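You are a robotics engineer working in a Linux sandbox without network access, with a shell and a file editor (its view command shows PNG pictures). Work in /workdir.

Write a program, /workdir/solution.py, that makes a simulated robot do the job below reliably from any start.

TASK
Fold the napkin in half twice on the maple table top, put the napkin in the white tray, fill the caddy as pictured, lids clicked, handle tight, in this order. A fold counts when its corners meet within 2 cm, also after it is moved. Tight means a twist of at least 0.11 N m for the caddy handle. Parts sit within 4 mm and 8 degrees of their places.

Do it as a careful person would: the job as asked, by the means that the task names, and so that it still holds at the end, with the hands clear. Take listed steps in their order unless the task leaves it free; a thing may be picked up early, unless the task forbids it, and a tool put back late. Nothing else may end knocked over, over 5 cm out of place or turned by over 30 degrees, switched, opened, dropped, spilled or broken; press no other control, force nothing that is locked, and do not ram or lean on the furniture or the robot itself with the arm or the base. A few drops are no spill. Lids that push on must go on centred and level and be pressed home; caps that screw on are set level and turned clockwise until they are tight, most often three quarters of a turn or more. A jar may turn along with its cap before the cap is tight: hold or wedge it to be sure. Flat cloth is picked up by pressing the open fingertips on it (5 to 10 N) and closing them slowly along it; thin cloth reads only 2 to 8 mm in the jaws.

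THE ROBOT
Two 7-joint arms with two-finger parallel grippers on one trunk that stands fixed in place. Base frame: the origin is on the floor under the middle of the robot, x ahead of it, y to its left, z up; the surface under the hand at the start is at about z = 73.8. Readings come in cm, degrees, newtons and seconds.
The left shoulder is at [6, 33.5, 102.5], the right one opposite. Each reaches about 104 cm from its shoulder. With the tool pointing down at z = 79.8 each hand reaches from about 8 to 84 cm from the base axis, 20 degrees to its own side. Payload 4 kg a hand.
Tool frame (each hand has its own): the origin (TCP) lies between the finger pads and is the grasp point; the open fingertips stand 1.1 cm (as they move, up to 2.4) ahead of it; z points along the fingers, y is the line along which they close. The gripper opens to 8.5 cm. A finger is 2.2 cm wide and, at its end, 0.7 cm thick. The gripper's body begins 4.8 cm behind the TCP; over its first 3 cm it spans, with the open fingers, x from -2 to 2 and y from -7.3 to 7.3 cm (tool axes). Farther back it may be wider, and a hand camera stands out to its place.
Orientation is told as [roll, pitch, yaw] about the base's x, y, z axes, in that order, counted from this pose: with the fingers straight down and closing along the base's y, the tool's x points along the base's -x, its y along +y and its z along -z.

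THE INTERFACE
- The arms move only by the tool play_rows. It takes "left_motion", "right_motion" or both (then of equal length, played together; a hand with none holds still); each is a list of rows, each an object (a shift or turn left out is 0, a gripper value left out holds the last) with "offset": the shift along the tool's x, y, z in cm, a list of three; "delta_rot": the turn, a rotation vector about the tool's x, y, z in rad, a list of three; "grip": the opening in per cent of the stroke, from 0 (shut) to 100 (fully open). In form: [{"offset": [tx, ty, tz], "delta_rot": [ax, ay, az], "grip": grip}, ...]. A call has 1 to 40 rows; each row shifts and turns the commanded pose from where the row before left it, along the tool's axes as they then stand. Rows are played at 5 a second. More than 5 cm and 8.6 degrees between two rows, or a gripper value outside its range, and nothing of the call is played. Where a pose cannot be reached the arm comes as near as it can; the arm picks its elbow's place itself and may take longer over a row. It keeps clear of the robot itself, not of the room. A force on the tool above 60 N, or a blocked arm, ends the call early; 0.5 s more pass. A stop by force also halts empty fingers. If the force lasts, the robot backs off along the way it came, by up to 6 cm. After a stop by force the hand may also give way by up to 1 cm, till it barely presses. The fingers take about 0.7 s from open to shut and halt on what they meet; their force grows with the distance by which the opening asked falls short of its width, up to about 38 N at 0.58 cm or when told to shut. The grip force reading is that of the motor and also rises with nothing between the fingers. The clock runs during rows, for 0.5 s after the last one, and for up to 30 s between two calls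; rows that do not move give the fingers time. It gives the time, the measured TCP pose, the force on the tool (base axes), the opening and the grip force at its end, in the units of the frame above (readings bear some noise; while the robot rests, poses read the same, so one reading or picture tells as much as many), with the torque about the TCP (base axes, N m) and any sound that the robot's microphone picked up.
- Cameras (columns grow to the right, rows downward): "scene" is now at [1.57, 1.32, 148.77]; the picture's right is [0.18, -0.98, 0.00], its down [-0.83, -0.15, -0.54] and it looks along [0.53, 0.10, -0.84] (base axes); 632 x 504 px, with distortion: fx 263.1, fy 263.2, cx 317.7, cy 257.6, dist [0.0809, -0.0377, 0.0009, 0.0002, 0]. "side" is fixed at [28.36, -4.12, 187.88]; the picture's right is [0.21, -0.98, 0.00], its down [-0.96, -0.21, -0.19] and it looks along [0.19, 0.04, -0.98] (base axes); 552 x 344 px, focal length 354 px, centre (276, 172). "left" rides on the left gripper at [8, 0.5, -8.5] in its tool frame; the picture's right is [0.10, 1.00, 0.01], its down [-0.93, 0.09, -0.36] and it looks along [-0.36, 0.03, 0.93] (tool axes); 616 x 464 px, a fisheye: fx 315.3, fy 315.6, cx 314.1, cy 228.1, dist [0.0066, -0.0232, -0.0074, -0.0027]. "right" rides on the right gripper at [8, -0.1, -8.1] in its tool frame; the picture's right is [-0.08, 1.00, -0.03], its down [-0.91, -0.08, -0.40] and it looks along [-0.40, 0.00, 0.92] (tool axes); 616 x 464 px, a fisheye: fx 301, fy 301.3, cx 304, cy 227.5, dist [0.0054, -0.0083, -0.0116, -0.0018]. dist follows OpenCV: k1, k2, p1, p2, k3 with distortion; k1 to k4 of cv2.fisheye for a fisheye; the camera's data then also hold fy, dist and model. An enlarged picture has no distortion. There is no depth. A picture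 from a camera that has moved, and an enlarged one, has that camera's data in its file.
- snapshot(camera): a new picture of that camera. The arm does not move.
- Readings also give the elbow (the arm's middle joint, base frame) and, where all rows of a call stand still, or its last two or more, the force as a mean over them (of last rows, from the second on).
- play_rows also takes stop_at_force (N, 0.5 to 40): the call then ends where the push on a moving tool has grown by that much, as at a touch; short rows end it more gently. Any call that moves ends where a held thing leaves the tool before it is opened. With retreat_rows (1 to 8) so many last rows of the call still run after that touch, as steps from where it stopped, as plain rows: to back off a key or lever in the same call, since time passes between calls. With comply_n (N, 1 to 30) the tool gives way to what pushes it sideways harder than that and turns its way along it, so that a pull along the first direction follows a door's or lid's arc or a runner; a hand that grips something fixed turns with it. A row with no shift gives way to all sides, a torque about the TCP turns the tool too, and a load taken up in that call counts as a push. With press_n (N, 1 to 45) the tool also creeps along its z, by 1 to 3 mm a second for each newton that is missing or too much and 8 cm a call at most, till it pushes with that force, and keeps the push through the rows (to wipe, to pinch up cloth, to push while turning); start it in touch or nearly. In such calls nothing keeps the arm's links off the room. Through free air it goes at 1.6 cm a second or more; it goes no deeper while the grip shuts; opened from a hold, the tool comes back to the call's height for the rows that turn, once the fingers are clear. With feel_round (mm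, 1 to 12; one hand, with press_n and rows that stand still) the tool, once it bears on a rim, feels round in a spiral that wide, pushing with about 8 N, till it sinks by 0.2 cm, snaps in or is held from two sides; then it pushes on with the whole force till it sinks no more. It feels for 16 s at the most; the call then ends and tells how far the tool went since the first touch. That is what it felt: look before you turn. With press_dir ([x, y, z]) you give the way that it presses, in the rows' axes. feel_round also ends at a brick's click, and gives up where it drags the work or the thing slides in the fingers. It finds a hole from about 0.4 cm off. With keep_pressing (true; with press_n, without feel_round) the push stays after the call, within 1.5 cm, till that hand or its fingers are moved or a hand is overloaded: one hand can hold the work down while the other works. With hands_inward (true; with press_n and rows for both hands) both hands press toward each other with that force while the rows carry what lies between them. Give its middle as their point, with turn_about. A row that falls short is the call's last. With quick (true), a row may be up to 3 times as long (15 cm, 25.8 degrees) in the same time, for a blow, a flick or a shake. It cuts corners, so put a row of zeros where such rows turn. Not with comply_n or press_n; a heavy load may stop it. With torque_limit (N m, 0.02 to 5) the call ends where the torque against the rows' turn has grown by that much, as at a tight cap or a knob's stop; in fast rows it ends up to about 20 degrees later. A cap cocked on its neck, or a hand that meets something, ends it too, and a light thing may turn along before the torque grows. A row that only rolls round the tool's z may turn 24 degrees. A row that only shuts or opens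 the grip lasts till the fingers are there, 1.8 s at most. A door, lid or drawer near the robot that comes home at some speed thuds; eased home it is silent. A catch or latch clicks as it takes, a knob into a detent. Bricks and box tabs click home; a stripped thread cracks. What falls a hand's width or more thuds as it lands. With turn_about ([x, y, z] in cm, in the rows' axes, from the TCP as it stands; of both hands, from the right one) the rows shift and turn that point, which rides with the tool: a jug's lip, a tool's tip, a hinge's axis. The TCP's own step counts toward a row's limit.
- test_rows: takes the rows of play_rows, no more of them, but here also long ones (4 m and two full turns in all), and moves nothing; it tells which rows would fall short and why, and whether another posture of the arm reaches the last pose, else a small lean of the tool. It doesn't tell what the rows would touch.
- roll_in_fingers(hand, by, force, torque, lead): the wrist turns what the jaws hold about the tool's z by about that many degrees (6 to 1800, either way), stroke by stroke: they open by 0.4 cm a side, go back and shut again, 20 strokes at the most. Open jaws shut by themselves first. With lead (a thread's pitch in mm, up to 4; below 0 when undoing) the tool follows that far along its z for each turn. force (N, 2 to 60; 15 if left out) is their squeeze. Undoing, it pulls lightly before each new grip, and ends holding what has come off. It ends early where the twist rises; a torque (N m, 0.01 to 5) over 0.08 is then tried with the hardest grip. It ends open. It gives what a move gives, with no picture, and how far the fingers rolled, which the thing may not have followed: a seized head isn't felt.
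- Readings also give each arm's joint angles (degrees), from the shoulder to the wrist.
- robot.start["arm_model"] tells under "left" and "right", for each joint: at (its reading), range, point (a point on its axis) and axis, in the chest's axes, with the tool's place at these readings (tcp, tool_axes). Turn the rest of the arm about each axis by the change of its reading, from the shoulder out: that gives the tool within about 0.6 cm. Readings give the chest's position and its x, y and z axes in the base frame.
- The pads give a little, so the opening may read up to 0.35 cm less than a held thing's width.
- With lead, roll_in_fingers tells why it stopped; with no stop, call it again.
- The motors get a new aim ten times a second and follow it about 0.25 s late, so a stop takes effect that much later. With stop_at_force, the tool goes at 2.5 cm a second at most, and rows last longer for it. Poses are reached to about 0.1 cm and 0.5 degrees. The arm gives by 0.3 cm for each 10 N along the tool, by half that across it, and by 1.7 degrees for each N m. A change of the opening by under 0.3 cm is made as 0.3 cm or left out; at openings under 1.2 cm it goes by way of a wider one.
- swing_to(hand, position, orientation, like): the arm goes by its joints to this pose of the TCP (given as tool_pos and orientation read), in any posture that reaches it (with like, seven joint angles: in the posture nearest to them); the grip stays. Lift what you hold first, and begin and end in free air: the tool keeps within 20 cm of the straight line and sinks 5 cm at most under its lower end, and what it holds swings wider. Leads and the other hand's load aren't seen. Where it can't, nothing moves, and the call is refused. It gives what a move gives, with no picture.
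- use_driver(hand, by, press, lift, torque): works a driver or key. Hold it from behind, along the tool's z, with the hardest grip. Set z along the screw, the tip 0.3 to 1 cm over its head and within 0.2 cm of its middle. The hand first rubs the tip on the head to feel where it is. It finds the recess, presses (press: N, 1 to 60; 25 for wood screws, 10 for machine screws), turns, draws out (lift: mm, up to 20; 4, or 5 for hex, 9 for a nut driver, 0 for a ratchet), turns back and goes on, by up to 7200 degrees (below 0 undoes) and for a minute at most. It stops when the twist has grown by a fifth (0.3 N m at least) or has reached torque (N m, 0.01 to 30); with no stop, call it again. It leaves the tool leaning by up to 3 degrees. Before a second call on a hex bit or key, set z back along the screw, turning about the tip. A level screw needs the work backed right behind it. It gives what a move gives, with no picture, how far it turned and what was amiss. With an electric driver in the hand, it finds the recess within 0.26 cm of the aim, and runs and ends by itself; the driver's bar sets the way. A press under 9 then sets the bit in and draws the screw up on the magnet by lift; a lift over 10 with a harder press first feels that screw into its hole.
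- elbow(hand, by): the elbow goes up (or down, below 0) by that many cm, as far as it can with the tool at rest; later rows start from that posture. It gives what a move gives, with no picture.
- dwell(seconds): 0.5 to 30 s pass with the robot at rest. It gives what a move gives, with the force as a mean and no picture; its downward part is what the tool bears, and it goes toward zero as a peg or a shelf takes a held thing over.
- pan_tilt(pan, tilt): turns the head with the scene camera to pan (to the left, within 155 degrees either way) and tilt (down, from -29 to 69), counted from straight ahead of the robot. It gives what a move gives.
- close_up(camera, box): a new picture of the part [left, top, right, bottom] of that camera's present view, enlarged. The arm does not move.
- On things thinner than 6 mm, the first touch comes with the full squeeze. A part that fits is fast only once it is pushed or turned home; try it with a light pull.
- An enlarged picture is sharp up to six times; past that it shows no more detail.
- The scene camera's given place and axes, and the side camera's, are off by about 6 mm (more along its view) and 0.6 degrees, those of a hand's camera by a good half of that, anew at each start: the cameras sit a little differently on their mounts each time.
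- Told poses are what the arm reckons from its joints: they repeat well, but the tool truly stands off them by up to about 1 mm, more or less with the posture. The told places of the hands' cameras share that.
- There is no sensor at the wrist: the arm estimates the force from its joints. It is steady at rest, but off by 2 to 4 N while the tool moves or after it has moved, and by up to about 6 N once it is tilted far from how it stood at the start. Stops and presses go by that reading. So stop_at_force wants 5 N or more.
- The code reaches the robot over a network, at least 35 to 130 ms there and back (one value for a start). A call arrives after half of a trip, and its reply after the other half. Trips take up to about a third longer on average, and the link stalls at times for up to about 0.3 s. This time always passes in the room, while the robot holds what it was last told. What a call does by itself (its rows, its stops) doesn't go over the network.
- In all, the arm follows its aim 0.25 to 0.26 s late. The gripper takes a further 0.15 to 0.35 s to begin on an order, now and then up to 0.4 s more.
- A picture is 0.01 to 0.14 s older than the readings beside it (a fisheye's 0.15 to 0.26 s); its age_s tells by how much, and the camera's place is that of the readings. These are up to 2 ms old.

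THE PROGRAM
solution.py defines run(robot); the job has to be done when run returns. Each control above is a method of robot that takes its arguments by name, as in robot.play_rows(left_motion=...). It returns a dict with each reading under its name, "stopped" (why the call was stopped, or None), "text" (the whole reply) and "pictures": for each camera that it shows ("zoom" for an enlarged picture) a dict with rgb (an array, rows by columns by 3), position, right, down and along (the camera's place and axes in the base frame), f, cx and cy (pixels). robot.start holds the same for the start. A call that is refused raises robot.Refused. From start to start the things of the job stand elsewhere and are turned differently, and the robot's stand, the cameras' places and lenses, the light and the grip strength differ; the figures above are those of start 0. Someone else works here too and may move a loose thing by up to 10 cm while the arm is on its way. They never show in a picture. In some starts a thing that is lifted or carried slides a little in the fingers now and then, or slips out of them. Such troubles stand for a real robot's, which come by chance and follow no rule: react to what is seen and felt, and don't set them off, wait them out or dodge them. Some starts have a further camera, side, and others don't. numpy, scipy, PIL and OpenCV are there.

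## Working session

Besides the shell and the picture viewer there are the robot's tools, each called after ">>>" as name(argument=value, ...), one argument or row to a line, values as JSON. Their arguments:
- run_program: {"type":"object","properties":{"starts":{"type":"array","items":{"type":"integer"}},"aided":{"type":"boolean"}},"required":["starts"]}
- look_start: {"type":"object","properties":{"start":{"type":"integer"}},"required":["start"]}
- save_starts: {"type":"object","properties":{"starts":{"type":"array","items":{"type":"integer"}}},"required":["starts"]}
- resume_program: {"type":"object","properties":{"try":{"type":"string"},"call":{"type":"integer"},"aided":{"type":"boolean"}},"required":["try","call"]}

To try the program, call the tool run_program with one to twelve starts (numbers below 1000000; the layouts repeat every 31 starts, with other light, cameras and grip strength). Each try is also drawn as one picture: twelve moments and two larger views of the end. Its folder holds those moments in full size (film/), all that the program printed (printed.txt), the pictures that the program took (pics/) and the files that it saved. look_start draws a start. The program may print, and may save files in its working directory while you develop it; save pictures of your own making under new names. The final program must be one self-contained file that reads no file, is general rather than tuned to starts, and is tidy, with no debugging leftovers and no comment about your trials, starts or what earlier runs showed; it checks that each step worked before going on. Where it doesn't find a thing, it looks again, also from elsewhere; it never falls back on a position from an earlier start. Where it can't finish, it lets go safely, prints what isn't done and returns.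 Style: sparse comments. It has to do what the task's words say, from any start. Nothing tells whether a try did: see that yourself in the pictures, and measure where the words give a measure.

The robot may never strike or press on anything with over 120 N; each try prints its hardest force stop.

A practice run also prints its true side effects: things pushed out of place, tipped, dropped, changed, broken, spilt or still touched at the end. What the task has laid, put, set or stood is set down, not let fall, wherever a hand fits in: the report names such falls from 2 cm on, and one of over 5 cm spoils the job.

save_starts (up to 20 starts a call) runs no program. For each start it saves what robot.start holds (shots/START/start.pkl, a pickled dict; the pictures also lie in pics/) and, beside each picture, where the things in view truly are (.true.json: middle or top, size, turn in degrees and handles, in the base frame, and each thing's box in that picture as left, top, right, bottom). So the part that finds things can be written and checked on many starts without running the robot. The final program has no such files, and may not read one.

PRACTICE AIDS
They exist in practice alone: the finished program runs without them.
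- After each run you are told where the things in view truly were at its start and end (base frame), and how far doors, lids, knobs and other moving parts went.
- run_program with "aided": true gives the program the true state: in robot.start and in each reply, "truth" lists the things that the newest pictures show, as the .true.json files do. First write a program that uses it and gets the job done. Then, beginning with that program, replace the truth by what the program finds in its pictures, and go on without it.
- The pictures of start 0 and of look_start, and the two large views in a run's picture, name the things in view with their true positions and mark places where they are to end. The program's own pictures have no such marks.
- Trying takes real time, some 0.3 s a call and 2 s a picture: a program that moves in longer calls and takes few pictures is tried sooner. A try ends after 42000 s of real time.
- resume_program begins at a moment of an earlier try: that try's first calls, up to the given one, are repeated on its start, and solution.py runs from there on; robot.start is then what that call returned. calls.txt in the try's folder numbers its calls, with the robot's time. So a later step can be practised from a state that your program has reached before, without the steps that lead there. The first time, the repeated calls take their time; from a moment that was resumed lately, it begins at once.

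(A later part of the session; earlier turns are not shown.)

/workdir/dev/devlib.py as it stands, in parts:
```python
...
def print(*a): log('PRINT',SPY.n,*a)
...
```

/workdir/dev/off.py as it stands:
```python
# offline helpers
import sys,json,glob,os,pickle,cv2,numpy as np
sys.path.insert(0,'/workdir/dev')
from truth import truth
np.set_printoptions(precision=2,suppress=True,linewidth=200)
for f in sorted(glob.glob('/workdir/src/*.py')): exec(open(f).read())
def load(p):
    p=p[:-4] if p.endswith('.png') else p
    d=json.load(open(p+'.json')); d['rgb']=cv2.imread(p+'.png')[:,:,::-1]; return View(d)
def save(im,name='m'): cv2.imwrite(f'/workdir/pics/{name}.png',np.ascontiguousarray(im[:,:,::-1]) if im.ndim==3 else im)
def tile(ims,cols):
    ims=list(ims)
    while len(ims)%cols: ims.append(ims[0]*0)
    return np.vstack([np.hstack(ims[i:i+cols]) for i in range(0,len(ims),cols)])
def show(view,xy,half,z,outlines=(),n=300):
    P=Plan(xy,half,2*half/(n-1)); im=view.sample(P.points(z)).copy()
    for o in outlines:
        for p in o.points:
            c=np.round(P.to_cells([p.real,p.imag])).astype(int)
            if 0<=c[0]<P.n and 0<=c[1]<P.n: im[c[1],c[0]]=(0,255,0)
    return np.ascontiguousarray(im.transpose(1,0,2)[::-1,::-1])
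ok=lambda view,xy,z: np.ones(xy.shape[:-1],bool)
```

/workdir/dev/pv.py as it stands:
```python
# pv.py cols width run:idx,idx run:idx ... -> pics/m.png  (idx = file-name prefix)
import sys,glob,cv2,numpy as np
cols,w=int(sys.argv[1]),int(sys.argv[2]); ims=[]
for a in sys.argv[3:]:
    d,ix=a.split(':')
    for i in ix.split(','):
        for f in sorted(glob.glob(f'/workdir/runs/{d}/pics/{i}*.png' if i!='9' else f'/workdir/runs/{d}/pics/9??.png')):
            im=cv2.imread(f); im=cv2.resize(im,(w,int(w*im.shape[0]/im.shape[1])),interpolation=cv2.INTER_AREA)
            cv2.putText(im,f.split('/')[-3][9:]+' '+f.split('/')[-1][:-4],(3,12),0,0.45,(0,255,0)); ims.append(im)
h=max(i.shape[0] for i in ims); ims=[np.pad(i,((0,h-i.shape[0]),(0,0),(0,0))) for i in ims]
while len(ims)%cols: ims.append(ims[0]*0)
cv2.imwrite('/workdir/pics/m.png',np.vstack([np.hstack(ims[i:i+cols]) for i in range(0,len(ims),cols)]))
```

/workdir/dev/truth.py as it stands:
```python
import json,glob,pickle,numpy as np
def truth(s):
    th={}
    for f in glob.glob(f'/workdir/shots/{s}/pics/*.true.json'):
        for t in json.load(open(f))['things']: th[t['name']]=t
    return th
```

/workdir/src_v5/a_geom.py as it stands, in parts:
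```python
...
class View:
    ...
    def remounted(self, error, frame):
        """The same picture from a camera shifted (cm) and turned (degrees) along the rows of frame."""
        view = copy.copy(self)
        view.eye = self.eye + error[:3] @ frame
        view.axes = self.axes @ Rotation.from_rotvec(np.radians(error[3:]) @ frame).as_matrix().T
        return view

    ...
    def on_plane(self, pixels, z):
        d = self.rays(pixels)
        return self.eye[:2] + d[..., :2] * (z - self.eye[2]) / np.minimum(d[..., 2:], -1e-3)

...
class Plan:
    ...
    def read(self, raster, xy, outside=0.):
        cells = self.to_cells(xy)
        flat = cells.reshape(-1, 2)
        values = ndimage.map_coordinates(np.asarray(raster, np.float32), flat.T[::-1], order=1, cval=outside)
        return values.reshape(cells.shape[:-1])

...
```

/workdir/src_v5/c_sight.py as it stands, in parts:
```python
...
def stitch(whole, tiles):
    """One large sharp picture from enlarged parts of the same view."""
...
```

View /workdir/pics/m.png

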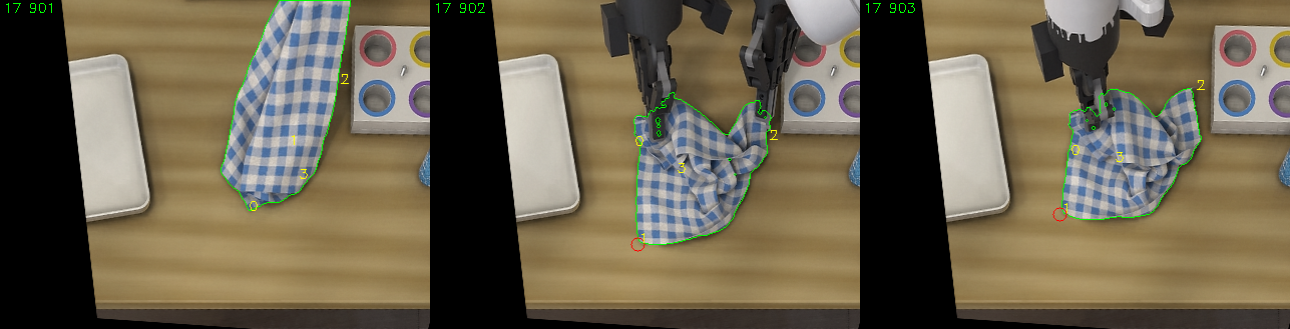

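```bash
cd /workdir && ls runs/081_start103/pics/*.png | sed 's/.*\///' | tr '\n' ' ' | cut -c1-1500 | tail -c 700; python3 dev/pv.py 3 480 081_start103:150,173,175
```

```text
m.png 201_zoom.png 202_zoom.png 203_zoom.png 205_right.png 207_right.png 209_right.png 212_right.png 214_scene.png 215_zoom.png 216_zoom.png 217_zoom.png 218_zoom.png 219_zoom.png 220_zoom.png 221_zoom.png 222_zoom.png 223_scene.png 224_zoom.png 225_zoom.png 226_zoom.png 227_zoom.png 228_zoom.png 229_zoom.png 230_zoom.png 231_zoom.png 233_right.png 235_right.png 237_right.png 240_right.png 242_scene.png 243_zoom.png 244_zoom.png 245_zoom.png 246_zoom.png 247_zoom.png 248_zoom.png 249_zoom.png 250_zoom.png 251_scene.png 252_zoom.png 253_zoom.png 254_zoom.png 255_zoom.png 256_zoom.png 257_zoom.png 258_zoom.png 259_zoom.png 261_right.png 263_right.png 265_right.png 267_right.png 270_scene.png Traceback (most recent call last):
  File "/workdir/dev/pv.py", line 10, in <module>
    h=max(i.shape[0] for i in ims); ims=[np.pad(i,((0,h-i.shape[0]),(0,0),(0,0))) for i in ims]
ValueError: max() iterable argument is empty
```

View /workdir/pics/m.png

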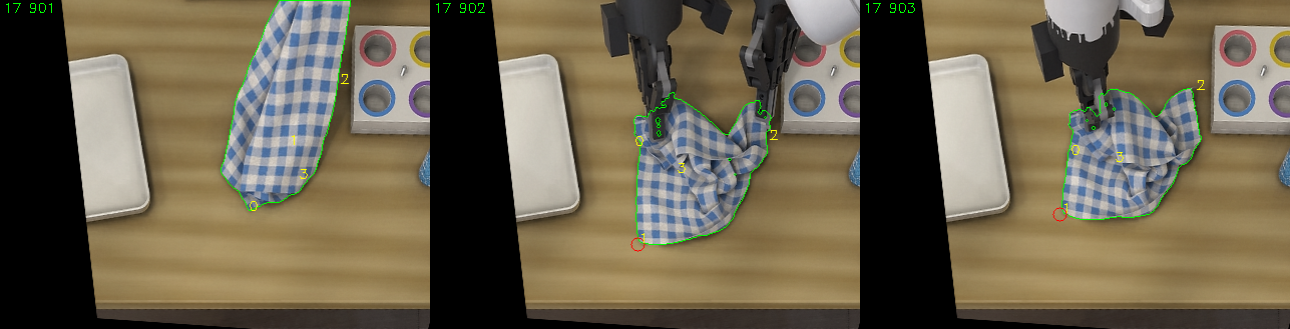

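```bash
cd /workdir && ls runs/081_start103/pics/*.png | head -2; python3 dev/pv.py 2 616 081_start103:261,263 
```

```text
runs/081_start103/pics/000_left.png
runs/081_start103/pics/000_right.png
```

View /workdir/pics/m.png

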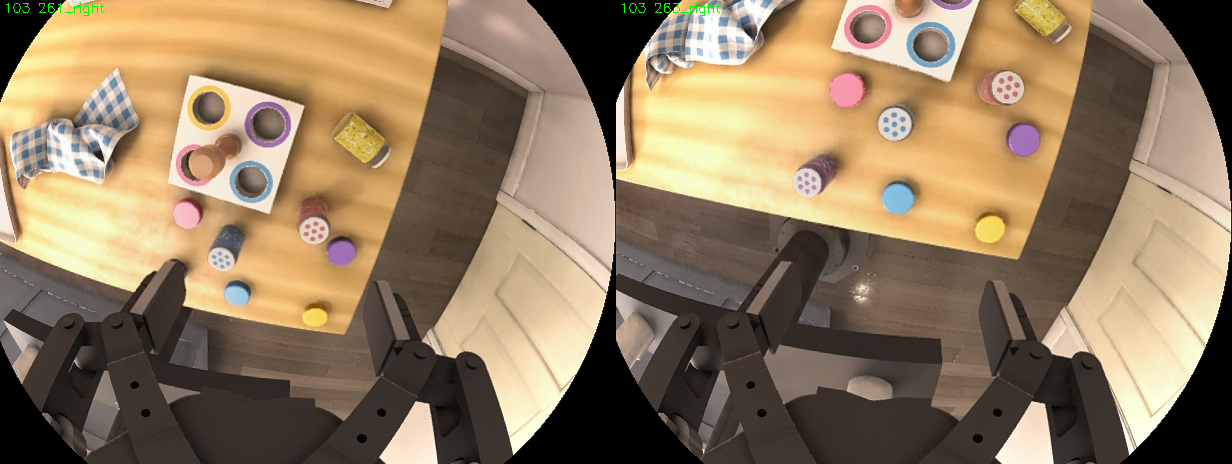

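```bash
cd /workdir && cat > dev/r1.py <<'E'
exec(open('/workdir/dev/off.py').read())
def log(*a): print(*a)
d=pickle.load(open('/workdir/runs/081_start103/state_cal.pkl','rb'))
z=d['table']['z']
def get(n,cam='right'):
    v=load(f'/workdir/runs/081_start103/pics/{n}')
    fr=v.axes if cam=='right' else load('/workdir/runs/081_start103/pics/251_scene').axes
    v=v.remounted(d['errors'][cam],fr); v.white=d['whites'][cam]; v.wood=d['wood']; return v
def pano():
    return stitch(get('251_scene','scene'),[get(f'{i}_zoom','scene') for i in range(252,260)])
if __name__=='__main__':
    v=get('261_right'); xy=v.on_plane([362,140],z+1.8); print(xy,z,v.eye)
    save(tile([show(w,xy,5,z+1.8,n=330) for w in (v,get('263_right'),get('265_right'),pano())],4))
E
python3 dev/r1.py
```

```text
[ 70.84 -50.46] 73.47001789623616 [ 74.82 -43.5  106.41]
```

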